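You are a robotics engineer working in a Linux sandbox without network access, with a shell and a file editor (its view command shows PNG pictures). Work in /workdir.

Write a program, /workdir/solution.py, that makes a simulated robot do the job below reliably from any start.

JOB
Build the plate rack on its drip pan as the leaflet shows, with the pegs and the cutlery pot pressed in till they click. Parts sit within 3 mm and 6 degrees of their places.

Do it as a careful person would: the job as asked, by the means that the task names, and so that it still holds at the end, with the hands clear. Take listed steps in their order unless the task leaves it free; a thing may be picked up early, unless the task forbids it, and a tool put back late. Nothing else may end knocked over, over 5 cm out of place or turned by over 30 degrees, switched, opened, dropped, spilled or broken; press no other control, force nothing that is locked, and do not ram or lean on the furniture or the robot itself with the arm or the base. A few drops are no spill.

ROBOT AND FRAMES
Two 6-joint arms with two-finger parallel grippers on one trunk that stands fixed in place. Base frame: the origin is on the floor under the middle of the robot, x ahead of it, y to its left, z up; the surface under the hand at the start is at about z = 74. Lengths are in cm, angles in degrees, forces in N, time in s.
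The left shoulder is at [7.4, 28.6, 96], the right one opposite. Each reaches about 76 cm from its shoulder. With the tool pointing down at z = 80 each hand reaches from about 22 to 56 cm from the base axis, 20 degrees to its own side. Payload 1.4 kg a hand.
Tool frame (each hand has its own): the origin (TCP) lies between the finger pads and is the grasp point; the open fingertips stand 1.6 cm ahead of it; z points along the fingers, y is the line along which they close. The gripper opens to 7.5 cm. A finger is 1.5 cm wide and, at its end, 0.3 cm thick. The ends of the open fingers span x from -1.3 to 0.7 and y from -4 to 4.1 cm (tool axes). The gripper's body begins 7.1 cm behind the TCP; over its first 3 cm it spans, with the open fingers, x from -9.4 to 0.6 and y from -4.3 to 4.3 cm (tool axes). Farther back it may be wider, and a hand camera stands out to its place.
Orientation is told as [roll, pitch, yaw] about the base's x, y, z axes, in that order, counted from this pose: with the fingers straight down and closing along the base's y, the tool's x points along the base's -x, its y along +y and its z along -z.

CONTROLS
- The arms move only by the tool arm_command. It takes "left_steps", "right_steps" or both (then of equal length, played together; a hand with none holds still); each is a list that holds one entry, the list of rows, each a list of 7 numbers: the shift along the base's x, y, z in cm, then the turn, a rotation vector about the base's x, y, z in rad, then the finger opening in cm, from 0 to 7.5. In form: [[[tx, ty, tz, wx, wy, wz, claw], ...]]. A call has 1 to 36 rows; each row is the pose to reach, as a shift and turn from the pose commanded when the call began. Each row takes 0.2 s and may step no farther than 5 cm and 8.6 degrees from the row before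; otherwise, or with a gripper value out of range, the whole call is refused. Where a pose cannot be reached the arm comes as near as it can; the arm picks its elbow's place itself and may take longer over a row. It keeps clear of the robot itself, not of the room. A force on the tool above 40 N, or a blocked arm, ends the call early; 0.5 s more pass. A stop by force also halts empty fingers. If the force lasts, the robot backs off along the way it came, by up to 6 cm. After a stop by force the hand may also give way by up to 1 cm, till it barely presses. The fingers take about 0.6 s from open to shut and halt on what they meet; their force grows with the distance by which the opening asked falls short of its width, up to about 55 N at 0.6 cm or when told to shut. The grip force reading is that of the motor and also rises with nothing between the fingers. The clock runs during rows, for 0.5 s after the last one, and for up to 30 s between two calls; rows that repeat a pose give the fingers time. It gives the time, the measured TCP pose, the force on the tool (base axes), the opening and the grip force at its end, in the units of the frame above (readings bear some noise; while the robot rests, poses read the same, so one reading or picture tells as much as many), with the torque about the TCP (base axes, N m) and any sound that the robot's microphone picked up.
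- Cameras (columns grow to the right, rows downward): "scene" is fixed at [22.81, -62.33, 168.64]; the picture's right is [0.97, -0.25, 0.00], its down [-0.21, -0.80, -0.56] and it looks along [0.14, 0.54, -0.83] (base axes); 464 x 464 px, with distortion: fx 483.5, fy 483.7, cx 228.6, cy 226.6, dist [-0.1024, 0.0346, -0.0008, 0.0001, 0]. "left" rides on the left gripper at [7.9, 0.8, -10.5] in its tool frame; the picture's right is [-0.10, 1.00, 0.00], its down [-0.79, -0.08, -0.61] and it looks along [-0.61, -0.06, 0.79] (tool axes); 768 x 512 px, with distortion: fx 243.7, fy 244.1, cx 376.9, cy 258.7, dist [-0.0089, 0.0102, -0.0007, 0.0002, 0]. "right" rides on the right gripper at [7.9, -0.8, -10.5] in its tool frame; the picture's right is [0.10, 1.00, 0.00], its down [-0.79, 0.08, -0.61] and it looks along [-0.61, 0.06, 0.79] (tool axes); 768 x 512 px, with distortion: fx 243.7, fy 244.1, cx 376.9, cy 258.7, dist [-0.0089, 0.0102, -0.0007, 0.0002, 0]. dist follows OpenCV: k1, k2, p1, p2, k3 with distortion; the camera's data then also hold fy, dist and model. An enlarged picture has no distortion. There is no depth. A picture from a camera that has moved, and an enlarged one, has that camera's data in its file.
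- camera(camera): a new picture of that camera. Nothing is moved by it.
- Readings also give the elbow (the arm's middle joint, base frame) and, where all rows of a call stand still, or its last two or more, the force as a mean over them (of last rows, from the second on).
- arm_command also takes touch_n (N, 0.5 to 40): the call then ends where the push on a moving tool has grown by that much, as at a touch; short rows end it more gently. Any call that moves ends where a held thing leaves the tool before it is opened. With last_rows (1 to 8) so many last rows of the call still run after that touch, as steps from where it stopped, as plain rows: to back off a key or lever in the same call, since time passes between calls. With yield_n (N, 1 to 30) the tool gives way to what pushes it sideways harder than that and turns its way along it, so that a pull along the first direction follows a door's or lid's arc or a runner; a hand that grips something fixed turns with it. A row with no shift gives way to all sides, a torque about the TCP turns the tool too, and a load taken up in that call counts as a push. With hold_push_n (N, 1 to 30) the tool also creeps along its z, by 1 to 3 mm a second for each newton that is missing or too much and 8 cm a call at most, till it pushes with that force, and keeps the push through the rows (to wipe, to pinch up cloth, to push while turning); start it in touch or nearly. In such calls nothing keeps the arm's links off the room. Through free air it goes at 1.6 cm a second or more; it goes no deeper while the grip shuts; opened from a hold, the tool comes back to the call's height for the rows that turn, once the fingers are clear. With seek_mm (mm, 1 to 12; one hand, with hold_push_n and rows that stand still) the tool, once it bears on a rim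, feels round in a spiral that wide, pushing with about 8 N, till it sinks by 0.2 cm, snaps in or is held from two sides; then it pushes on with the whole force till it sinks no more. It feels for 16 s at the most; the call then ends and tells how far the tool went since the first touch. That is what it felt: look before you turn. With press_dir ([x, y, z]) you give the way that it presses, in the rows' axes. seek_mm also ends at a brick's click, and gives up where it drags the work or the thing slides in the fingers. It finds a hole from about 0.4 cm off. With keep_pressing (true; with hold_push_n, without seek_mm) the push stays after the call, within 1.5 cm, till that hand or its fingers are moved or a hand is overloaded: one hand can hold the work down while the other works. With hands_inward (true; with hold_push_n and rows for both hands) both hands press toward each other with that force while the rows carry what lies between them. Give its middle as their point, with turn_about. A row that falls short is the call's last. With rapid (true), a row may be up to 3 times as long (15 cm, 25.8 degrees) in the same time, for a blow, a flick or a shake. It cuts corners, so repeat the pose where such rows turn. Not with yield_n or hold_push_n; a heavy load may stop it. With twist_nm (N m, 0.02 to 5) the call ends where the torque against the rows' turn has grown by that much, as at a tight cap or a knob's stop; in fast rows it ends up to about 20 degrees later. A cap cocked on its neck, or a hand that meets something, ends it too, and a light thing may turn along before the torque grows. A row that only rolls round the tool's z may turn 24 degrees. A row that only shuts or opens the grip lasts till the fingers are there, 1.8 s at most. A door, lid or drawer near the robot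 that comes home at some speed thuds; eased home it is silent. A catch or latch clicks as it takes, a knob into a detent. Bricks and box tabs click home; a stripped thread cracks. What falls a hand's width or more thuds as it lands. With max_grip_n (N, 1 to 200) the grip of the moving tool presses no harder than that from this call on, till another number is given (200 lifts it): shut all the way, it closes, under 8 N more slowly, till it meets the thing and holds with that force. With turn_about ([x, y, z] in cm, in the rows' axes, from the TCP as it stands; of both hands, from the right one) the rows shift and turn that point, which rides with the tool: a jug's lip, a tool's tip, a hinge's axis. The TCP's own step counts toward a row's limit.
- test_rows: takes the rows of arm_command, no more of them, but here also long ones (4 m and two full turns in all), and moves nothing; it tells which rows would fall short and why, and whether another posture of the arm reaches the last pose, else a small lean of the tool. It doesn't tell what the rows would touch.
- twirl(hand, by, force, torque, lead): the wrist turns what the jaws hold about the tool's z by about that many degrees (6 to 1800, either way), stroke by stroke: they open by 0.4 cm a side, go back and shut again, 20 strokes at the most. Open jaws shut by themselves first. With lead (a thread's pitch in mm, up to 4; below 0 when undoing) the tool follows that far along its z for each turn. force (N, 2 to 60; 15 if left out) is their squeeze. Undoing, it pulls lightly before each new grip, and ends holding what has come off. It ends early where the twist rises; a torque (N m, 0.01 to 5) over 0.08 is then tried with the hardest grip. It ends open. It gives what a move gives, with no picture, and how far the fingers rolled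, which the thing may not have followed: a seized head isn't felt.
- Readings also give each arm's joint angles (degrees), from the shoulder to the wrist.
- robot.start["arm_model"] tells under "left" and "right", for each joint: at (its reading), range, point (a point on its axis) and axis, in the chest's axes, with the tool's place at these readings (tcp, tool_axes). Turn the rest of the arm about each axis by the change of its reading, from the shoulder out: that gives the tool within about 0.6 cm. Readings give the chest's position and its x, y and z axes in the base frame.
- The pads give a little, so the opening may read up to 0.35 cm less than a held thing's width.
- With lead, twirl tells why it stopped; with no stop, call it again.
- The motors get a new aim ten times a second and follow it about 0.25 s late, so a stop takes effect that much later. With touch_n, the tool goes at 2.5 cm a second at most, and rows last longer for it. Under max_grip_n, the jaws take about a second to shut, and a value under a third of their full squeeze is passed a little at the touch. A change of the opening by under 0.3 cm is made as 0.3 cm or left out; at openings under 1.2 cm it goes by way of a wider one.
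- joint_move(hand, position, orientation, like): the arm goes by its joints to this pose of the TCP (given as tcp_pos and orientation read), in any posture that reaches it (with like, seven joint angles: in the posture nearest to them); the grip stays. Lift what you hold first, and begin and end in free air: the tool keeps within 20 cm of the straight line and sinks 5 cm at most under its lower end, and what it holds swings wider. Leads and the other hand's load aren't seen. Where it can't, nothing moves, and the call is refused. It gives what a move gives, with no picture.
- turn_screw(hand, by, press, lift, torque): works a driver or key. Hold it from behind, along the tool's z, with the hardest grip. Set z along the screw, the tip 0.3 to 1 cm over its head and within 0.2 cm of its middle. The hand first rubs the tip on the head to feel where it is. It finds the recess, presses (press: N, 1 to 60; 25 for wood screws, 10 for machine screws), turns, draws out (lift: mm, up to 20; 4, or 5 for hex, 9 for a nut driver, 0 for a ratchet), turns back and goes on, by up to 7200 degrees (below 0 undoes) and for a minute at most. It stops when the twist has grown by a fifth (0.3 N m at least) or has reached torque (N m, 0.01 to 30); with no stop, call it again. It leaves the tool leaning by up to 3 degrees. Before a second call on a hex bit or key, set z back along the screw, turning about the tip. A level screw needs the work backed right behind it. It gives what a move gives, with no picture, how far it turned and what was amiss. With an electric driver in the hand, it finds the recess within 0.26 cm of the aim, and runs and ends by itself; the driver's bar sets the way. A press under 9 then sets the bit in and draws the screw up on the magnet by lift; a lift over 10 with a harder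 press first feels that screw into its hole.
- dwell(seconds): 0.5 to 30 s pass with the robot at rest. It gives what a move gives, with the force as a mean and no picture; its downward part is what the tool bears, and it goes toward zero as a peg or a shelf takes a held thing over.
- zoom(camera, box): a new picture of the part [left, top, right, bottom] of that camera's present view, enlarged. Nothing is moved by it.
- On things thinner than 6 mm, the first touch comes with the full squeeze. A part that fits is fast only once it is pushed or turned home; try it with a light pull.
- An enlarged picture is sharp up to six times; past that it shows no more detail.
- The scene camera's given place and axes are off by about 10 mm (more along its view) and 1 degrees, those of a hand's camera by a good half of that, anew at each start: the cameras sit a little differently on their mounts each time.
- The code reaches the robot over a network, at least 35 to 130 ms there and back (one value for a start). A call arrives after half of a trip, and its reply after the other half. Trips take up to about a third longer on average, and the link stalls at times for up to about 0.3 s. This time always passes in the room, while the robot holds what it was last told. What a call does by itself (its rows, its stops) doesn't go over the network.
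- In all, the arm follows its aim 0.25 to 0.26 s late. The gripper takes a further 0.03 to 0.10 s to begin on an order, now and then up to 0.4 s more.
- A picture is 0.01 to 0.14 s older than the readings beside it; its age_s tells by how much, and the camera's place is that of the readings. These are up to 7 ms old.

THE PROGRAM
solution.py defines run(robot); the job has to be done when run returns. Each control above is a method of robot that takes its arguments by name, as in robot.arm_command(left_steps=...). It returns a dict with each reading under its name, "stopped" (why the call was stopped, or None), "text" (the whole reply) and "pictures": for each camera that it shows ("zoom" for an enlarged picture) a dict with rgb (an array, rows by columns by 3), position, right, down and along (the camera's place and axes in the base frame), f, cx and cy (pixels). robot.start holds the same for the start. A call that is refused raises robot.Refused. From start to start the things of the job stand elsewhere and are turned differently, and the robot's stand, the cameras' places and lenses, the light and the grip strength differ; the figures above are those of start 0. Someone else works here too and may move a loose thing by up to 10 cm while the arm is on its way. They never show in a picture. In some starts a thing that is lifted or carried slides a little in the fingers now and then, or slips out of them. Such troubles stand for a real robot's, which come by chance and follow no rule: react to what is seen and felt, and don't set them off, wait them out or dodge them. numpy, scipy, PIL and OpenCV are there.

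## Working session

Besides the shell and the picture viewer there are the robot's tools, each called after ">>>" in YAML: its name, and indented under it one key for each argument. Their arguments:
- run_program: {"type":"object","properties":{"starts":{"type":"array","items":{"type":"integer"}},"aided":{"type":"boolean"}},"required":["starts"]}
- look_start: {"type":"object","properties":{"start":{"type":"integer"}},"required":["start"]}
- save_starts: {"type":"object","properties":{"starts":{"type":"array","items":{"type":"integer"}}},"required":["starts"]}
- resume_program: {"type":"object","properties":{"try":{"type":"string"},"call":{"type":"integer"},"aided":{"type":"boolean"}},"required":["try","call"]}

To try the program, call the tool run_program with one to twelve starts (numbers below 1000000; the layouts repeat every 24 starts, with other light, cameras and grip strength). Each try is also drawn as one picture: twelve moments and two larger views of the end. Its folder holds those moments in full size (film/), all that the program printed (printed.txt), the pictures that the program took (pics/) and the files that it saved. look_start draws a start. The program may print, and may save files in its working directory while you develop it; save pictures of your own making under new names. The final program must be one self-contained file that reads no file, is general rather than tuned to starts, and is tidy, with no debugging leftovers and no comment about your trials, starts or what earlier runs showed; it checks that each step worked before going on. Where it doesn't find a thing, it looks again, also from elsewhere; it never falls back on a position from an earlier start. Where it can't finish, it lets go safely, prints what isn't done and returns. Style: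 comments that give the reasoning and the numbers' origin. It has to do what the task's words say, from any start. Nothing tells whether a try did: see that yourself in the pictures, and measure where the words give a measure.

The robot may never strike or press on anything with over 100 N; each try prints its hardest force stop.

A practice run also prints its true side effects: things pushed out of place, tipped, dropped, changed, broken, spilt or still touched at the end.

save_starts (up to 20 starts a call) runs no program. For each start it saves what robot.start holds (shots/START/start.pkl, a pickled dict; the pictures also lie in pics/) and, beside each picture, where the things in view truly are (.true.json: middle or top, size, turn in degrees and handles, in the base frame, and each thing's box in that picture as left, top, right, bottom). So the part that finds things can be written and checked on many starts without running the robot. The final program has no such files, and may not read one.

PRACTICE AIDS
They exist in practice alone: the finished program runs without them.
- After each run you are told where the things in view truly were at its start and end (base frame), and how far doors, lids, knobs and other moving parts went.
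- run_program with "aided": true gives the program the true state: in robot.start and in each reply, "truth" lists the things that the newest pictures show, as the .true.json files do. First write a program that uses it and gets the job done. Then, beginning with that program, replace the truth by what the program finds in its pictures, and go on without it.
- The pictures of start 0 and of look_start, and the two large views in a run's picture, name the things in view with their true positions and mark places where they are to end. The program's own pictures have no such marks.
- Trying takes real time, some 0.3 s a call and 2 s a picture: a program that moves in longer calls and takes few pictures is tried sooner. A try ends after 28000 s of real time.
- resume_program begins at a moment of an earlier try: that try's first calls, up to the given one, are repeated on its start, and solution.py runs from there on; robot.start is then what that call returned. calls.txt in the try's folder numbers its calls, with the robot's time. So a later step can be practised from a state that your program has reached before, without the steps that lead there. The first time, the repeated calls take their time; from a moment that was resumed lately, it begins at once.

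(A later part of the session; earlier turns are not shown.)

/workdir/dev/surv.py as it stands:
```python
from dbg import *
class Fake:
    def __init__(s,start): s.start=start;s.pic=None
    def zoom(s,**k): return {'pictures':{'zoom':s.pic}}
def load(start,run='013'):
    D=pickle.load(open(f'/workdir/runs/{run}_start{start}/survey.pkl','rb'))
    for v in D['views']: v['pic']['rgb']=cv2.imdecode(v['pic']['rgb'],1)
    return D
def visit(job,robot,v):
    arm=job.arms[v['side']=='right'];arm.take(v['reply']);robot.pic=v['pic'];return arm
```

View /workdir/tmp/a.png

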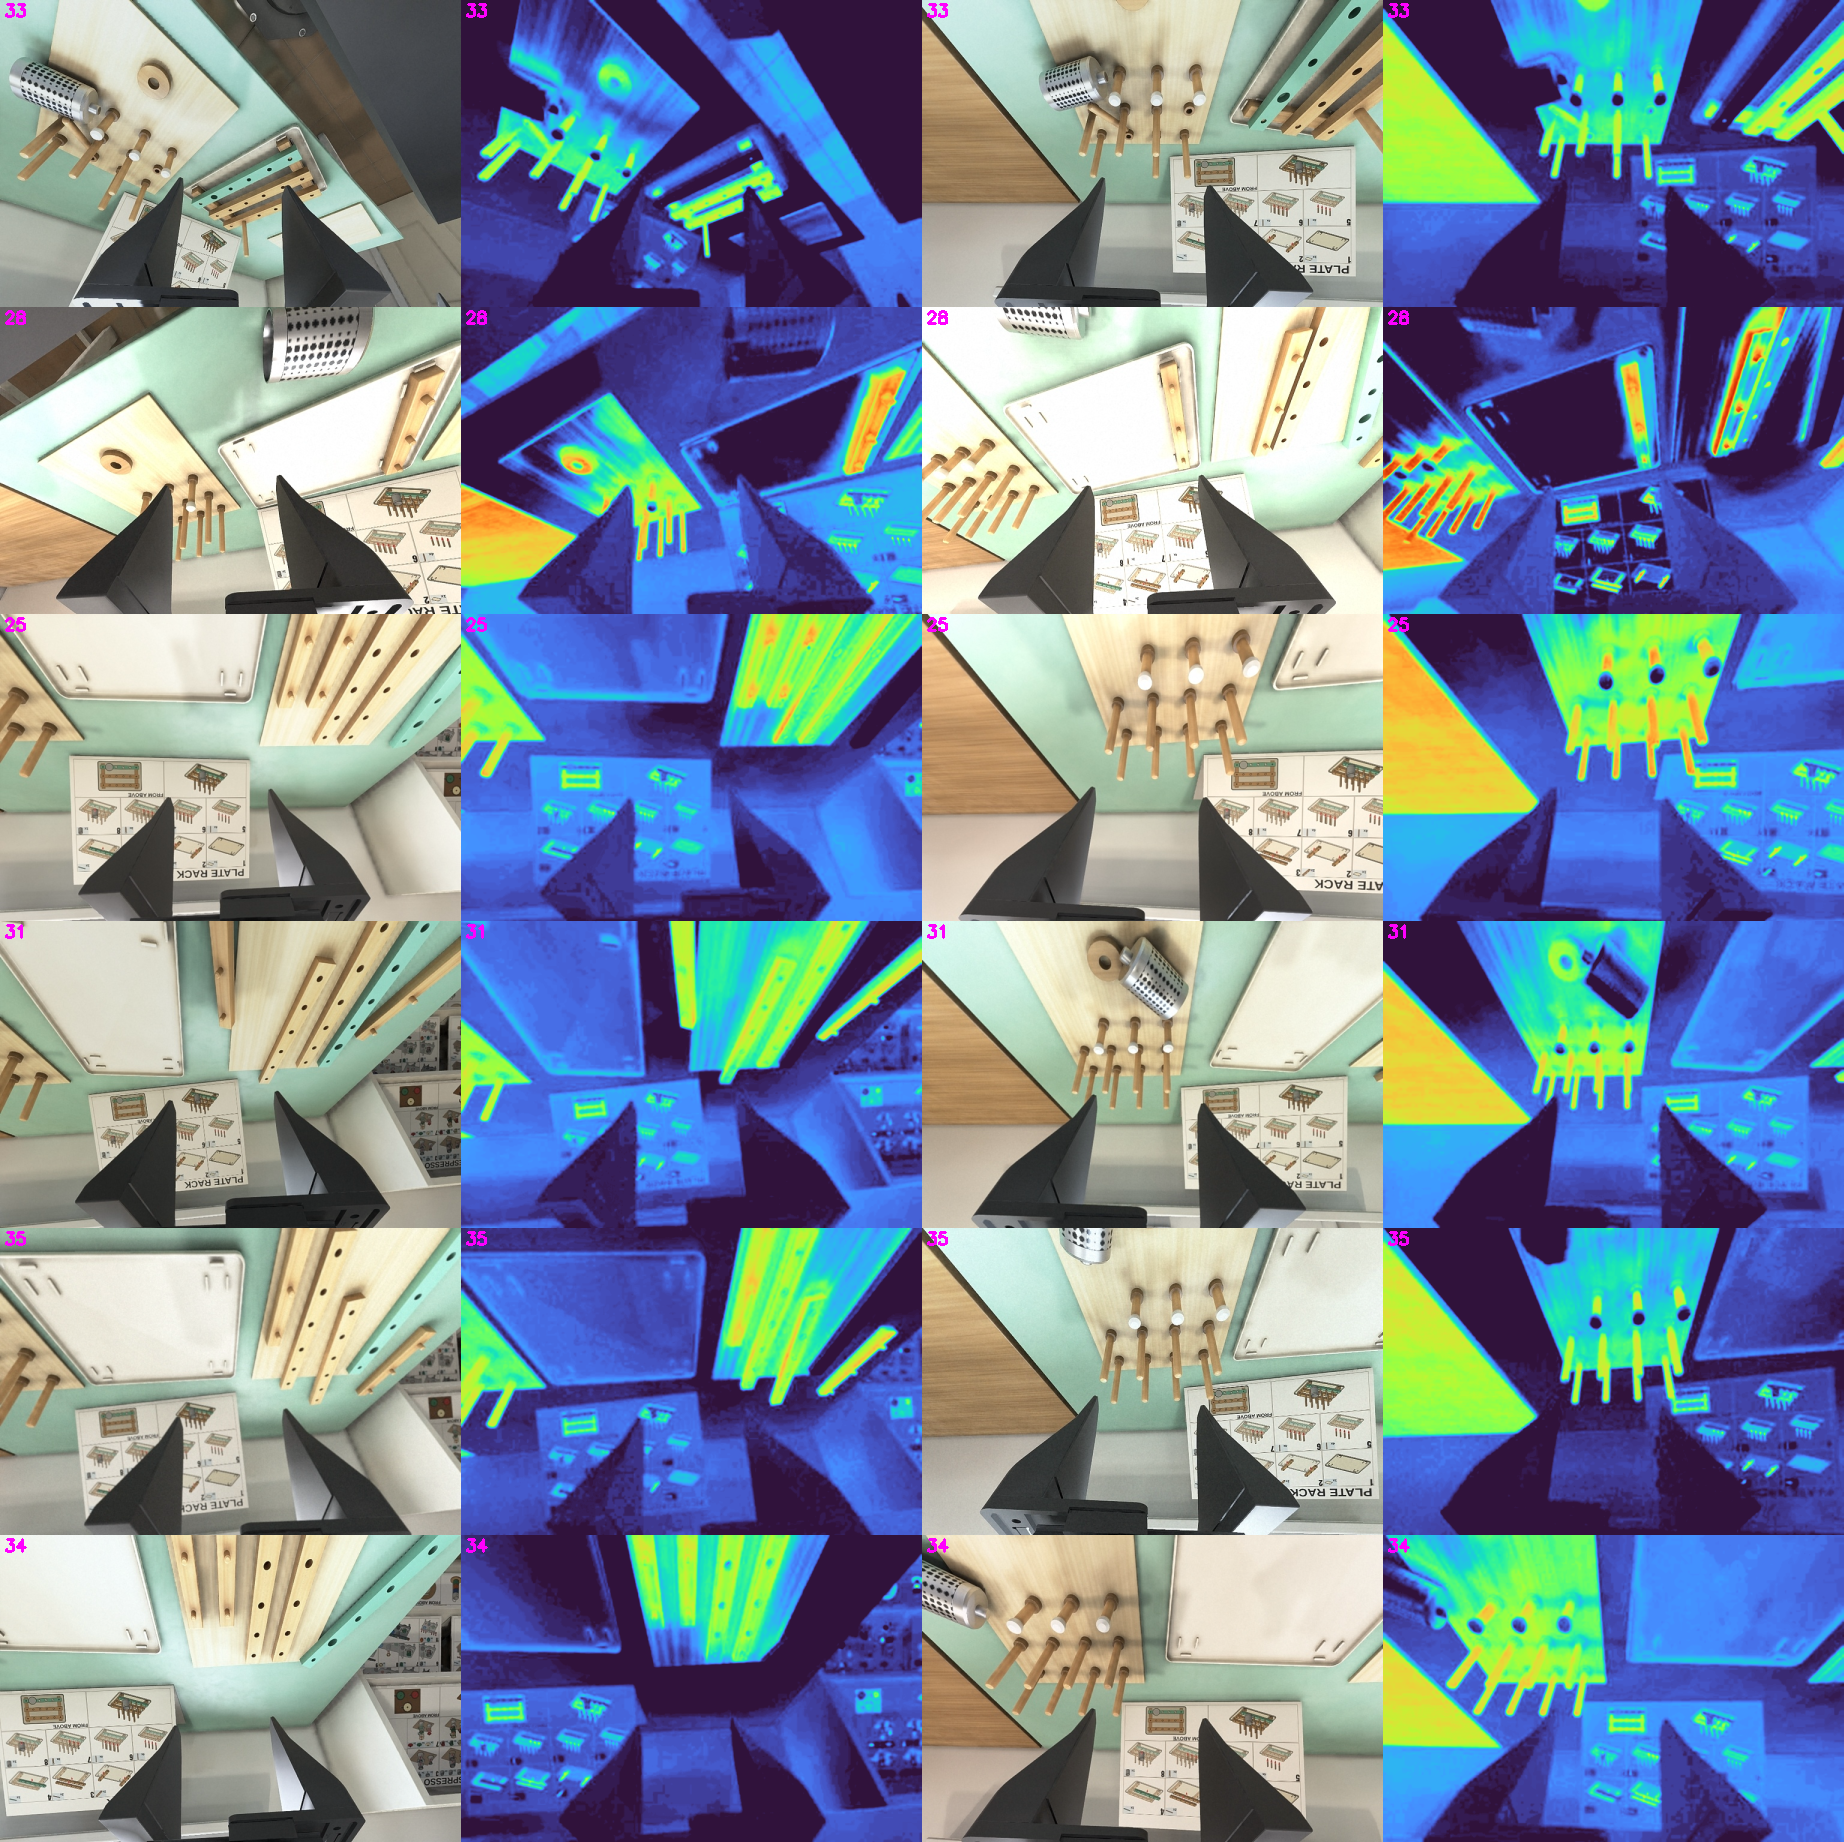

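```bash
cd /workdir; for s in 48 34 30 25 27 29 31 32; do echo "== $s"; cut -c1-200 runs/023_start$s/printed.txt; done; dev/lg 023_start48 60 260 | grep -v "steer\|look . RK.*[a-z]*\*+[6-9]" | cut -c1-170 | head -150
```

```text
== 48
right foot: the foot did not show where expected
front rail: the green rail did not show where expected
front rail: the green rail did not show where expected
front rail: the green rail did not show where expected
long peg in hole 4 of the middle rail: the left arm fell short
The rack is built.
end 678 calls 969 s 37 min
== 34
right foot: the left arm stopped: stopped in row 4 (left hand): the held thing left the tool; the commanded pose is now the measured one
middle rail: the plain rail did not show where expected
The rack is built.
end 743 calls 1061 s 39 min
== 30
middle rail: the left arm stopped: stopped in row 7 (left hand): the held thing left the tool; the commanded pose is now the measured one
The rack is built.
end 718 calls 991 s 39 min
== 25
The rack is built.
end 626 calls 863 s 34 min
== 27
All parts were fitted, but not seen in place at the end: right foot, short peg in hole 2 of the front rail
end 972 calls 1127 s 54 min
== 29
The rack is built.
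end 623 calls 897 s 36 min
== 31
The rack is built.
end 700 calls 914 s 38 min
== 32
All parts were fitted, but not seen in place at the end: short peg in hole 3 of the front rail
end 912 calls 1108 s 52 min
  [63] look r pa+70/78:0.19 gr+48/48:0.05 pl+71/50:0.04 pl-64/32:0.03 fo+60/48:0.19 fo+48/33:0.14
   accept -> None [[-0.08, -0.0, -0.01], [-0.06, -0.0, -0.01]] tilt 0.7 F  
   fit -> None [[-0.08, -0.0, -0.01], [-0.06, -0.0, -0.01]] tilt 0.7 F  
[63] t107 fetch right foot
[63] t107 choose right foot
   choose -> (left foot [0.  0.  2.2]z[ 0.17  0.   -0.98])  
[63] t107 pick left foot [0.  0.  2.2]z[ 0.17  0.   -0.98]
  [66] look l RK+68/77:0.24 fo+80/80:0.02 pa+70/76:0.05 st+85/85:0.03 gr+67/84:0.13 pl+84/86:0.03 pl+81/87:0.04 fo+59/41:0.04
  [68] look l RK+70/73:0.11 pa+70/74:0.05 pl+78/87:0.05 pl+84/91:0.02 fo-48/30:0.02
  [69] look l RK+70/72:0.06 pa+69/72:0.02 pl+79/88:0.02 pl+85/91:0.03 fo-47/27:0.02
[69] t120 recover the foot did not show where expected
[69] t120 lose foot
[70] t122 survey
  [72] look l RK+69/76:0.07 fo+69/61:0.09 pa+72/79:0.05 st+78/62:0.05 pl+78/84:0.04
  [74] look l RK+66/76:0.12 fo+67/63:0.08 pa+70/78:0.06 st+66/56:0.03 pl+83/83:0.04
  [76] look l RK+76/81:0.11 fo+76/76:0.03 pa+76/81:0.03 st+70/61:0.05 po+56/53:0.11
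  [78] look l RK+77/84:0.13 pa+78/84:0.03 st+79/79:0.05 gr+72/72:0.02 pl+80/84:0.01 pl+80/77:0.03
  [80] look l RK+80/83:0.14 pa+79/82:0.04 st+73/56:0.06 gr+75/87:0.07 pl+80/88:0.02 pl+83/88:0.01
  [82] look l RK+71/80:0.08 pa+69/79:0.03 pl+62/84:0.03 pl+80/82:0.04
  [84] look l gr+67/80:0.10 pl+70/70:0.06 pl+74/84:0.03
  [86] look l gr+80/83:0.08 pl+77/87:0.09 pl+65/88:0.03
  [89] look r RK+53/56:0.14 fo+66/51:0.01 pa+52/61:0.03 st+62/51:0.08 pl+76/73:0.10 pl+71/74:0.09 po+58/50:0.10
  [91] look r RK+46/50:0.15 fo+58/52:0.06 pa+45/49:0.02 st+60/51:0.02 gr+61/69:0.17 pl+66/75:0.02 pl+70/74:0.00 po+61/66:0.01
  [93] look r RK+51/60:0.08 fo+42/44:0.07 pa+56/62:0.02 gr+72/72:0.11 pl+77/76:0.02 pl+72/75:0.02
  [95] look r RK+63/71:0.18 pa+62/71:0.03 st+60/48:0.07 po+62/67:0.01
  [97] look r RK+60/65:0.16 pa+59/64:0.03 st+63/51:0.05 po+63/65:0.02
  [99] look r RK+57/65:0.12 pa+56/64:0.02 st+61/44:0.04 po+58/55:0.01
  [101] look r st+64/43:0.06 po+52/65:0.08
  [103] look r st+61/48:0.13 po+59/61:0.03
   survey -> ..  
  find foot True [31.4 27.8 74.6]z[ 0.   -0.02  1.  ] yaw -180 cpu 4
[103] t164 fetch right foot
[103] t164 choose right foot
   choose -> (left foot [-4.   0.   2.2]z[-0.17  0.   -0.98])  
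[103] t164 pick left foot [-4.   0.   2.2]z[-0.17  0.   -0.98]
  [106] look l RK+75/79:0.08 pa+76/80:0.02 gr+74/83:0.05 pl+85/92:0.03 pl+84/89:0.02 fo+63/62:0.06
  [108] look l RK+72/77:0.08 pa+73/77:0.03 pl+82/92:0.09 pl+86/93:0.01 fo+67/66:0.08
   pick -> None inhand [-0.18  0.02 -0.03 -1.   -0.24 -0.17] w 2.33 
   fetch -> foot  
[111] t178 fit right foot foot
   line_up -> None [[-0.08, 0.02, 0.85], [-0.01, 0.02, 0.85]] tilt 0.1 F [ 1.4 -0.1 -1.1] 
   lower -> True [[0.07, -0.13, -0.06], [0.16, -0.14, -0.09]] tilt 0.3 F [ 2.6 -1.7  6.4] 
  [129] look l RK+67/77:0.17 fo+76/76:0.07 pa+72/78:0.02 st+89/86:0.03 fo+79/67:0.13
   accept -> None [[0.07, -0.08, 0.01], [0.09, -0.08, 0.0]] tilt 0.1 F  
   fit -> None [[0.07, -0.08, 0.01], [0.09, -0.08, 0.0]] tilt 0.1 F  
[129] t197 fetch back rail
[129] t197 choose back rail
   choose -> (left plain rail [0.  0.  2.2]z[ 0.17  0.   -0.98])  
[129] t197 pick left plain rail [0.  0.  2.2]z[ 0.17  0.   -0.98]
  [131] look l RK+62/60:0.14 fo+72/65:0.02 pa+69/69:0.05 gr+75/82:0.08 pl+83/89:0.01 pl+84/93:0.01
  [133] look l RK+59/60:0.07 fo+71/66:0.06 pa+66/67:0.02 gr+79/81:0.05 pl+77/86:0.04 pl+81/92:0.01
   pick -> None inhand [ 0.02  0.    0.01 -0.46 -0.01  0.24] w 2.73 
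   fetch -> plain rail  
[137] t208 fit back rail plain rail
   line_up -> None [[0.01, 0.04, 2.06], [0.02, 0.07, 1.96]] tilt 0.2 F [-0.5  0.2 -0.1] 
   lower -> True [[-0.03, 0.01, 0.09], [-0.03, 0.02, 0.02]] tilt 0.2 F [-0.5  1.3 10.5] 
  [153] look l RK+71/76:0.07 fo+72/72:0.01 pa+75/78:0.04 st+73/63:0.04 pl+89/88:0.06 pl+85/83:0.03 po+57/51:0.00
   accept -> None [[-0.0, -0.03, 0.02], [-0.0, -0.02, 0.02]] tilt 0.1 F  
   fit -> None [[-0.0, -0.03, 0.02], [-0.0, -0.02, 0.02]] tilt 0.1 F  
[153] t225 fetch middle rail
[153] t225 choose middle rail
   choose -> (left plain rail [0.  0.  2.2]z[ 0.17  0.   -0.98])  
[153] t225 pick left plain rail [0.  0.  2.2]z[ 0.17  0.   -0.98]
  [155] look l RK+59/59:0.14 pl+82/81:0.05 fo+70/70:0.07 pa+62/70:0.06 gr+71/80:0.07 pl+75/90:0.01
  [157] look l RK+55/59:0.10 fo+61/61:0.05 pa+68/69:0.04 gr+76/80:0.06 pl+80/87:0.05
   pick -> None inhand [ 0.12  0.   -0.03 -0.52 -0.06  0.03] w 2.73 
   fetch -> plain rail  
[161] t234 fit middle rail plain rail
   line_up -> None [[0.03, 0.01, 1.83], [0.03, 0.07, 1.91]] tilt 0.2 F [-0.1  0.9 -0.8] 
   lower -> True [[-0.01, -0.01, 0.07], [-0.0, 0.06, 0.05]] tilt 0.1 F [ 1.9 -1.   8.7] 
  [181] look l RK+80/82:0.13 pl+87/93:0.03 fo+73/73:0.06 pa+76/78:0.05 st+71/63:0.03 pl+87/86:0.06 po+80/80:0.02
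   accept -> None [[0.0, -0.01, 0.03], [0.0, 0.0, 0.02]] tilt 0.0 F  
   fit -> None [[0.0, -0.01, 0.03], [0.0, 0.0, 0.02]] tilt 0.0 F  
[181] t256 fetch front rail
[181] t256 choose front rail
   choose -> (left green rail [0.  0.  2.2]z[-0.17  0.   -0.98])  
[181] t256 pick left green rail [0.  0.  2.2]z[-0.17  0.   -0.98]
  [183] look l gr+85/81:0.15
  [185] look l gr+85/77:0.06
  [188] look l gr*+79/77:0.12
   pick -> None inhand [-0.01  0.02  0.12 -0.77  0.08  0.05] w 2.73 
[188] t266 pass_over green rail [ 31.   4. 100.]z[ 0.37 -0.53 -0.77] [-12.   0.   2.]z[ 0.74  0.   -0.67]
  [192] look r RK+60/50:0.15 pl+72/67:0.02 pl+74/69:0.03 fo+58/57:0.06 fo+60/37:0.03 pa+53/59:0.05 gr+56/43:0.04
  [194] look r RK+63/58:0.14 pl+74/68:0.01 pl+76/69:0.02 fo+59/57:0.03 fo+48/44:0.02 pa+61/67:0.04 gr-50/20:0.05
  [195] look r RK+63/59:0.17 pl+74/69:0.01 pl+75/70:0.03 fo+59/54:0.03 fo+48/39:0.02 pa+61/66:0.04 gr-50/20:0.07
[195] t280 recover the green rail did not show where expected
[196] t283 fetch front rail
[196] t283 pass_over green rail [ 31.   4. 100.]z[ 0.37 -0.53 -0.77] [-12.   0.   2.]z[ 0.74  0.   -0.67]
  [200] look r RK+62/51:0.22 pl+73/68:0.02 pl+75/69:0.02 fo+62/57:0.04 fo+62/36:0.02 pa+52/55:0.03 gr+58/44:0.02
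  [202] look r RK+65/59:0.18 pl+75/69:0.03 pl+76/71:0.01 fo+59/55:0.02 fo+50/41:0.02 pa+62/68:0.02 gr-50/18:0.03
  [203] look r RK+64/60:0.11 pl+75/70:0.02 pl+76/70:0.02 fo+59/56:0.04 fo+49/37:0.02 pa+62/68:0.03 gr-49/18:0.06
[203] t288 recover the green rail did not show where expected
[204] t291 fetch front rail
[204] t291 pass_over green rail [ 31.   4. 100.]z[ 0.37 -0.53 -0.77] [-12.   0.   2.]z[ 0.74  0.   -0.67]
  [208] look r RK+62/52:0.10 pl+73/67:0.01 pl+75/70:0.01 fo+60/55:0.02 fo+65/41:0.02 pa+50/53:0.03 gr+57/44:0.04
  [210] look r RK+64/60:0.12 pl+73/69:0.03 pl+75/71:0.01 fo+59/56:0.03 fo+48/34:0.03 pa+61/66:0.02 gr-48/17:0.04
  [211] look r RK+65/61:0.09 pl+74/70:0.02 pl+76/71:0.02 fo+62/57:0.02 fo+50/38:0.02 pa+62/68:0.02 gr-49/19:0.05
[211] t296 recover the green rail did not show where expected
[212] t299 set_down green rail
  [214] look l gr*+80/80:0.38
[225] t318 fetch front rail
[225] t318 choose front rail
   choose -> (left green rail [6.  0.  2.2]z[-0.5   0.   -0.87])  
[225] t318 pick left green rail [6.  0.  2.2]z[-0.5   0.   -0.87]
  [228] look l gr+84/85:0.18
  [230] look l gr+81/82:0.10
  [234] look l gr*+80/83:0.02
   pick -> None inhand [-0.04  0.01  0.09 -0.52  0.33 -0.03] w 2.7 
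[234] t332 pass_over green rail [ 31.   4. 100.]z[ 0.6  -0.22 -0.77] [-12.    0.    2.2]z[-0.21  0.   -0.98]
  [238] look r RK+57/53:0.16 pl+72/69:0.02 pl+70/62:0.02 fo+58/58:0.08 fo+67/67:0.08 pa+56/61:0.04 st+57/50:0.04 gr+73/79:0.11
  [240] look r RK+55/62:0.17 pl+69/69:0.05 pl+75/75:0.02 fo+62/62:0.03 pa+61/66:0.06 st+56/50:0.10 gr+73/65:0.02
   pass_over -> None inhand [-0.08  0.01 -0.14  0.23 -0.04 -0.  ] w 2.77 
   fetch -> green rail  
[246] t355 fit front rail green rail
  [252] look r RK+57/64:0.06 pl+66/76:0.05 pl+75/74:0.02 fo+41/41:0.03 pa-30/42:0.03 st+51/63:0.03 gr*+58/70:0.01
   line_up -> None [[-0.05, -0.02, 1.83], [-0.05, -0.02, 1.78]] tilt 0.3 F [ 0.6 -0.6  0.6] 
```

```bash
cd /workdir; n=$(grep -n "recover the plain" runs/023_start34/log.txt | cut -d: -f1); sed -n "$((n-14)),$((n+3))p" runs/023_start34/log.txt | cut -c1-190; grep "find " runs/023_start34/log.txt; echo; n=$(grep -n "recover the foot" runs/023_start50/log.txt | cut -d: -f1); sed -n "$((n-14)),$((n+3))p" runs/023_start50/log.txt | cut -c1-190;  grep "find " runs/023_start50/log.txt | head -12; echo; dev/lg 023_start48 518 545 | cut -c1-170
```

```text
  [194] steer* [ 0.01 -0.09  0.82] -> [ 0.   -0.09  0.46] F [0.2 0.7 1.7] play -0.00
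  [195] look l RK+69/71:0.06 fo+73/59:0.04 pa+77/79:0.07 st+69/48:0.01 po+67/58:0.06 pl*+85/91:0.01
   lower -> True [[-0.01, -0.06, 0.07], [0.08, -0.06, 0.29]] tilt 0.5 F [0.2 0.7 1.7] 
  [196] steer* [0. 0. 0.] -> [ 0.05 -0.04  0.24] F [-3.   1.9 -1.8] play 0.01
  [199] look l RK+67/65:0.25 fo+78/69:0.07 fo+72/57:0.02 pa+66/69:0.03 st+64/56:0.04 pl+88/90:0.33 po+61/47:0.04
   accept -> None [[-0.0, -0.03, 0.05], [0.03, -0.03, 0.03]] tilt 0.0 F  
   fit -> None [[-0.0, -0.03, 0.05], [0.03, -0.03, 0.03]] tilt 0.0 F  
[199] t289 fetch middle rail
[199] t289 choose middle rail
   choose -> (left plain rail [0.  0.  2.2]z[ 0.17  0.   -0.98])  
[199] t289 pick left plain rail [0.  0.  2.2]z[ 0.17  0.   -0.98]
  [201] look l RK+68/62:0.08 pl+84/85:0.03 fo+68/69:0.10 pa+70/69:0.06 gr+82/87:0.09 pl+79/89:0.02
  [203] look l RK+66/62:0.14 pl+84/86:0.03 fo+77/77:0.04 pa+65/64:0.03 gr+85/89:0.06 pl-3/1:0.01
  [204] look l RK+69/64:0.19 pl+84/85:0.05 fo+74/74:0.03 pa+69/67:0.05 gr+85/89:0.11 pl-3/1:0.05
[204] t296 recover the plain rail did not show where expected
[204] t296 lose plain rail
[205] t298 survey
  [207] look l RK+67/62:0.16 pl+76/73:0.06 fo+80/77:0.05 fo+75/64:0.04 pa+60/62:0.04 st+74/44:0.03 gr+82/81:0.06
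  find pan True [40.5 -4.3 74. ]z[ 0. -0.  1.] yaw 86 cpu 6
  find stand True [ 39.8 -37.6  74. ]z[0. 0. 1.] yaw -91 cpu 12
  find green rail True [43.4 47.  74.4]z[-0.    0.05  1.  ] yaw -27 cpu 6
  find plain rail True [40.5 28.3 74.8]z[0. 0. 1.] yaw 2 cpu 7
  find plain rail True [40.3 34.  74.8]z[ 0.   -0.01  1.  ] yaw 2 cpu 6
  find foot True [36.8 17.9 74.6]z[0.   0.04 1.  ] yaw 2 cpu 8
  find foot True [36.3 23.4 74.6]z[ 0.   -0.01  1.  ] yaw 2 cpu 8
  find pot True [ 39.6 -47.6  77.7]z[-0.53 -0.85  0.  ] yaw -104 cpu 3
  find foot True [36.3 16.6 74.7]z[ 0. -0.  1.] yaw 5 cpu 8
  find plain rail True [40.9 20.6 74.8]z[0.   0.01 1.  ] yaw 3 cpu 7

  [103] look r RK+68/81:0.13 pa+68/80:0.04 st+70/59:0.05 po+62/55:0.06
  [105] look r RK+71/81:0.12 pa+71/81:0.02 st+66/53:0.06
  [107] look r st+64/47:0.12
  [109] look r st+64/56:0.11
   survey -> ..  cpu 6
  find foot True [36.9 32.8 74.4]z[-0.01  0.21  0.98] yaw 3 cpu 6
[109] t165 fetch right foot
[109] t165 choose right foot
   choose -> (left foot [-4.   0.   2.2]z[ 0.17  0.   -0.98])  
[109] t165 pick left foot [-4.   0.   2.2]z[ 0.17  0.   -0.98]
  [112] look l RK+61/68:0.18 fo+74/68:0.04 pa+66/72:0.03 st+77/60:0.04 gr+81/80:0.01 pl+78/82:0.02 pl+78/79:0.01 fo+57/37:0.28
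  [113] steer [-0.14  0.47  0.15] -> [0.04 0.07 0.06] F [ 0.  -0.3  0.9] play 0.14
  [115] look l RK+60/70:0.21 fo+73/76:0.08 pa+66/71:0.02 st+82/82:0.07 pl+83/89:0.03 pl+82/84:0.01 fo-46/23:0.05
  [116] look l RK+60/68:0.19 fo+75/78:0.14 pa+66/72:0.03 st+81/81:0.10 pl+82/89:0.10 pl+83/84:0.03 fo-48/25:0.05
[116] t180 recover the foot did not show where expected
[116] t180 lose foot
[117] t182 survey
  [119] look l RK+64/68:0.18 fo+72/62:0.04 pa+61/72:0.04 st+76/59:0.09 pl+81/80:0.06 po+64/76:0.03
  find pan True [44.5 11.  74. ]z[0. 0. 1.] yaw 90 cpu 7
  find stand True [ 40.2 -22.4  74. ]z[0. 0. 1.] yaw -94 cpu 13
  find green rail True [36.5 64.  74.1]z[ 0.   -0.02  1.  ] yaw -22 cpu 7
  find plain rail True [43.4 49.6 75. ]z[0.01 0.01 1.  ] yaw 172 cpu 7
  find plain rail True [43.2 42.3 74.9]z[0.01 0.01 1.  ] yaw 2 cpu 7
  find foot True [34.4 36.7 74.6]z[ 0.   -0.02  1.  ] yaw 3 cpu 7
  find foot True [30.3 31.3 74.7]z[0.01 0.01 1.  ] yaw 3 cpu 7
  find pot True [25.3  3.9 76.8]z[-0.25  0.97 -0.  ] yaw -66 cpu 2
  find foot True [36.9 32.8 74.4]z[-0.01  0.21  0.98] yaw 3 cpu 6
  find foot True [36.8 33.2 74.6]z[ 0.01 -0.    1.  ] yaw 3 cpu 6
  find pot False [ 30.4 -22.   76.2]z[0. 0. 1.]  cpu 1
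  find pot False [ 30.4 -22.   76.2]z[0. 0. 1.]  cpu 1

  [518] look r st+61/56:0.03 po+57/73:0.07 lo*+70/54:0.04
   pick -> None inhand [-0.02 -0.05 -0.06 -0.1  -0.22  0.08] w 1.15 
   fetch -> long peg  
[518] t729 fit long peg in hole 1 of the middle rail long peg
  [520] look r RK+61/61:0.11 gr+61/77:0.01 pl+69/67:0.02 pl+64/58:0.03 fo+64/64:0.05 fo+74/74:0.02 pa+54/56:0.03 lo*+66/54:0.03
[520] t734 post_witness long peg in hole 1 of the middle rail long peg
   post_witness -> left [13.3 10.9 92.3]z[ 0.49 -0.21 -0.84] 
  [522] look l RK+71/63:0.12 gr+72/68:0.02 pl+76/64:0.01 pl+76/56:0.03 fo+58/58:0.02 pa+58/61:0.05 st+78/72:0.06 lo*+75/68:0.07
  [524] look r RK+70/68:0.08 gr+77/79:0.02 pl+71/68:0.01 pl+75/67:0.01 fo+46/46:0.03 fo+68/68:0.01 pa+57/60:0.02 lo*+59/46:0.00
  [525] look l RK+70/61:0.04 gr+68/63:0.03 pl+77/65:0.03 pl+76/57:0.04 fo+63/63:0.01 pa+59/62:0.06 st+77/70:0.03 lo*+68/67:0.05
  [526] steer [-0.02  0.08  0.23] -> [-0.03  0.02 -0.03] F [-1.  -0.8  0.8] play 0.14
  [527] look r RK+71/69:0.06 gr+77/79:0.03 pl+71/67:0.01 pl+75/65:0.01 fo+50/50:0.02 fo+74/74:0.01 pa+64/67:0.02 lo*+57/45:0.01
  [528] look l RK+71/61:0.04 gr+69/64:0.03 pl+77/66:0.03 pl+76/56:0.03 fo+60/60:0.01 pa+57/61:0.06 st+78/71:0.03 lo*+68/63:0.04
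   line_up -> None [[-0.02, 0.01, 1.64]] tilt 0.2 F [-1.  -0.8  0.8] 
  [529] steer* [ 0.   -0.    0.94] -> [ 0.   -0.01  0.15] F [ 0.2 -0.2  3.4] play -0.02
  [530] steer* [ 0.   -0.01  0.48] -> [ 0.   -0.03  0.21] F [ 0.4 -0.3  5.1] play -0.03
  [531] steer* [ 0.   -0.03  0.54] -> [-0.01 -0.04  0.4 ] F [-0.7 -0.9  7.8] play -0.00
  [532] steer* [-0.01 -0.04  0.73] -> [-0.01 -0.06  0.56] F [-0.6  0.  11.6] play -0.01
  [533] look r RK+69/67:0.17 gr+76/79:0.03 pl+69/61:0.02 pl+74/64:0.01 fo+49/49:0.02 fo+73/73:0.01 pa+64/68:0.02 lo*+54/54:0.05
  [534] look l RK+69/59:0.05 gr+68/64:0.04 pl+77/66:0.02 pl+76/57:0.04 fo+62/62:0.03 pa+57/60:0.08 st+78/72:0.05 lo*+64/42:0.48
   lower -> True [[-0.04, 0.01, 0.89]] tilt 0.3 F [-0.6  0.  11.6] 
  [535] push 7 miss [ 0.04  0.05  0.03  0.08  0.26 -0.11] F [-1.8 -0.8  7.9]
  [536] look r RK+69/67:0.06 gr+76/79:0.01 pl+68/58:0.02 pl+73/64:0.01 fo+54/54:0.02 fo+71/71:0.01 pa+67/72:0.02 lo*+45/19:0.04
  [537] look l RK+69/58:0.05 gr+68/64:0.04 pl+76/65:0.03 pl+75/56:0.04 fo+64/64:0.03 pa+56/58:0.07 st+77/71:0.05 lo*+62/36:0.04
  [538] STOP/SOUND None ['heard: snap']
  [538] push 13 miss [ 0.05  0.02 -0.27 -0.01 -0.13 -0.16] F [-0.5  0.1  8.6]
  [539] steer* [0.03 0.03 0.61] -> [-0.05 -0.04  0.44] F [ 0.5  3.  11.8] play 0.14
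  [539] push 0 miss [-0.05 -0.04  0.44 -0.1   0.05 -0.13] F [ 0.5  3.  11.8]
   press -> True [[-0.05, -0.05, 0.44]] tilt 0.1 F [ 0.5  3.  11.8] 
  [540] steer* [0. 0. 0.] -> [0.02 0.03 0.07] F [-0.3  0.   2.1] play 0.05
   fit -> None [[-0.02, 0.0, 0.51]] tilt 0.1 F  cpu 6
[542] t761 fetch short peg in hole 3 of the front rail
[542] t761 choose short peg in hole 3 of the front rail
   choose -> (right short peg [0.  0.  5.9]z[ 0.04  0.25 -0.97])  
[542] t761 pick right short peg [0.  0.  5.9]z[ 0.04  0.25 -0.97]
  [545] look r RK+44/34:0.11 gr+73/73:0.03 fo+48/48:0.11 pa+50/51:0.08 st+66/62:0.06 po+57/66:0.02 sh+61/50:0.04
```

```bash
cd /workdir; cat tmp/ed.py; cat tmp/sv35.py; cat dev/layouts.py; cat dev/t_find.py | head -40
```

```text
def ed(f,*pairs):
    p='/workdir/'+(f if '.' in f else 'src/'+f+'.py');s=open(p).read()
    for a,b in zip(pairs[::2],pairs[1::2]):
        assert s.count(a)==1,(f,s.count(a),a)
        s=s.replace(a,b)
    open(p,'w').write(s)
def cut(f,a,b,new):
    """replace from marker a up to (not including) marker b (None = end)"""
    p='/workdir/'+(f if '.' in f else 'src/'+f+'.py');s=open(p).read();assert s.count(a)==1,(f,s.count(a),a)
    i=s.index(a);j=s.index(b,i) if b else len(s)
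    open(p,'w').write(s[:i]+new+s[j:])
import sys;sys.path.insert(0,'/workdir/dev')
from resurvey import *
run=sys.argv[1]
job,views,truth=survey_of(run,0)
post=loads(open(sorted(glob.glob(rundir(run)+'/snap/*_fetch.pkl'))[0],'rb').read())
for v in views: v.arm=post.arms[v.arm.side=='right']
for a in post.arms: print(a.side,'off',np.degrees(a.errors[OFFSETS]),'sag',np.degrees(a.errors[SAG]),'base',deg(a.errors[BASE]),'mount',deg(a.errors[MOUNT]))
ims=[draw(post.world,v) for v in replay(views)];mont(ims[:12],'/workdir/tmp/a.png',3,.62,[v.n for v in views])
from surv import *
class Sim:
    """perfect kinematic robot"""
    def __init__(s,start):
        s.start=dict(start,pictures=pickle.load(open('/workdir/shots/1/start.pkl','rb'))['pictures']);s.Refused=ZeroDivisionError;s.T={k:pose(start[k+'_tcp_pos'],Rotation.from_euler('xyz',start[k+'_orientation'],degrees=True).as_matrix()@FINGERS_DOWN) for k in('left','right')};s.w={'left':7.5,'right':7.5};s.rows=0;s.holdw=1
    def arm_command(s,**k):
        for side in s.T:
            if side+'_steps' in k:
                rows=np.array(k[side+'_steps'][0]);P=[pose()]+[pose(r[:3],turn(r[3:6])) for r in rows];s.rows+=len(rows)+2.5
                for a,b in zip(P,P[1:]): g=gap(b,a);assert norm(g[:3])<5 and norm(g[3:])<.15,g
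                assert len(rows)<=36
                s.T[side]=nudged(s.T[side],rows[-1,:6]);s.w[side]=max(rows[-1,6],s.holdw)
        out={'text':'','stopped':None}
        for side,T in s.T.items():
            out.update({side+'_tcp_pos':T[:3,3],side+'_orientation':Rotation.from_matrix(T[:3,:3]@FINGERS_DOWN).as_euler('xyz',degrees=True),side+'_grip_width':s.w[side],side+'_ft_force':[0,0,0]})
        return out
def desc(g): return f'x{g[0,3]:.0f}z{g[2,3]:.1f}l{math.degrees(math.acos(-g[2,2])):.0f}'
class Dry(Job):
    def gather(s,*a): pass
    def inspect(s): pass
    def look(s,arm,box,watched=(),fingers=False): s.view=None;arm.robot.rows+=6;return s.world.things
    def close_on(s,arm,thing,grasp,**k):
        arm.robot.holdw=max(HANDLING[thing.kind].widths)-.1;s.log.append(f'{thing.kind[0]}:{arm.side[0].upper()}{desc(grasp)}');super().close_on(arm,thing,grasp)
    def press(s,place,thing,aside): thing.holder.line(s.goal(place)@inv(thing.frame));thing.holder.clicks=1;return True
    def lower(s,place,thing,aside): thing.holder.line(s.goal(place)@inv(thing.frame));return True
    def post_witness(s,place,thing):
        o=super().post_witness(place,thing)
        if not o: s.log.append('NOWITNESS');return
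        t=s.goal(place)[:3,3]+3*UP;a,b=t-o.eye[:3,3],t-thing.holder.eye[:3,3];s.wit.append(f'{abs(wrap(yaw_of(a)-yaw_of(b))):.0f}/{angle_between(a,UP)-90:.0f}/{norm(a):.0f}');return o
    def descend(s,thing,frame,reach): thing.holder.line(raised(frame,-1.8)@inv(thing.frame));s.log.append(f'SET{(inv(s.stand.frame)@frame)[:2,3].round(1)}'.replace(' ','_'))
    def pass_over(s,*a): s.log.append('=>');super().pass_over(*a)
    def recover(s,t,put_back=False): s.log.append(f'TROUBLE {t}');raise t
World.swap_if_better=lambda *a:False
def layout(s,rng=None):
    D=load(s);job=Dry(Sim(D['start']));job.log=[];job.wit=[];w=job.world;tr=truth_things(D['truth'])
    T=pickle.load(open(f'/workdir/tmp/pot{s}.pkl','rb'))[0];T=aligned(T,2,unit(T[:3,2]*[1,1,0]));T[2,3]=76.9+.8*(s not in(0,2,3,4));tr.append(('pot',T,0))
    for t in job.kit:
        i=[k for k,_,_ in tr].index(t.kind);t.frame=tr.pop(i)[1]
        for a in job.arms: a.given_mount=pose((7.9,0,-10.5),np.array([[0,1,0],[-.79,0,-.61],[-.61,0,.79]]).T)
        if t.kind in('foot','plain rail','green rail'): t.frame[2,3]=max(t.frame[2,3],74)
        w.enter(t,spread(.1,.5))
    if rng is not None:
        shift=pose((*rng.uniform(-4,4,2),0))
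        for t in job.kit: t.frame=shift@t.frame
        pot=job.kit[-1]
        for _ in range(200):
            c=apply(job.stand.frame,(*rng.uniform([-35,-15],[22,25]),0));F=pose((*c[:2],77.7),yawed(rng.uniform(0,360)))@pose((-4.2,0,0),turn([0,math.pi/2,0]))
            if 22<c[0]<60 and c[1]>-55 and job.room(without=pot).distance(apply(F,np.linspace((0,0,1),(0,0,7.4),6))).min()>2.85: pot.frame=F;break
        g=job.kit[2]
        if rng.random()<.4: g.frame=g.frame@pose(rotation=yawed(180))
    job.orient_pan(None)
    return job
if __name__=='__main__':
    for s in map(int,sys.argv[1:]):
        job=layout(s%12,np.random.default_rng(s) if s>11 else None);t0=time.time()
        try: job.plan();job.secure_pot();[job.fill(p) for p in job.places];job.clear_off()
        except Failed as e: job.log.append(f'FAILED {e}')
        f=lambda T,k=0:f'({T[0,3]:.0f},{T[1,3]:.0f},{yaw_of(T[:,k]):.0f})'
        print(s,f(job.pan.frame),' '.join(x for i,x in enumerate(job.log) if x[0] not in 'ls' or int(x[-2:].replace('l',''))>45),'cpu',round(time.time()-t0),'t',round(job.arms[0].robot.rows*.2),'\n   ',*job.wit,flush=True)
from surv import *
def views_of(s):
    D=load(s);robot=Fake(D['start']);job=Job(robot);views=[]
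    for v in sorted([v for v in D['views'] if v['st'] in STATIONS],key=lambda v:(v['side'],STATIONS.index(v['st']))):
        arm=visit(job,robot,v);job.look(arm,WIDE,fingers=sum(x.arm is arm for x in views)<3);views.append(job.view)
    return D,job,views
def match(k,T,tr):
    for kk,U,_ in tr:
        if kk==k and norm(T[:2,3]-U[:2,3])<2 and abs(wrap(yaw_of(T[:,2*(k=='pot')])-yaw_of(U[:,2*(k=='pot')]),360 if k in('green rail','stand','pot') else 180))<6: return True
if __name__=='__main__':
    for s in map(int,sys.argv[1:]):
        D,job,views=views_of(s);tr=truth_things(D['truth'])+[('pot',pickle.load(open(f'/workdir/tmp/pot{s}.pkl','rb'))[0],0)];w=job.world;t0=time.time();out=[]
        for n,t in enumerate(job.kit):
            rep=[];ok=find(w,t,views,rep);k=t.kind
            out.append(f"{k[:2]}{'' if ok and match(k,t.frame,tr) else '!!'} {max([v for v,T in rep if match(k,T,tr)]+[0])*100:.0f}/{max([v for v,T in rep if not match(k,T,tr)]+[0])*100:.0f}")
        print(s,' | '.join(out),round(time.time()-t0),flush=True)
```

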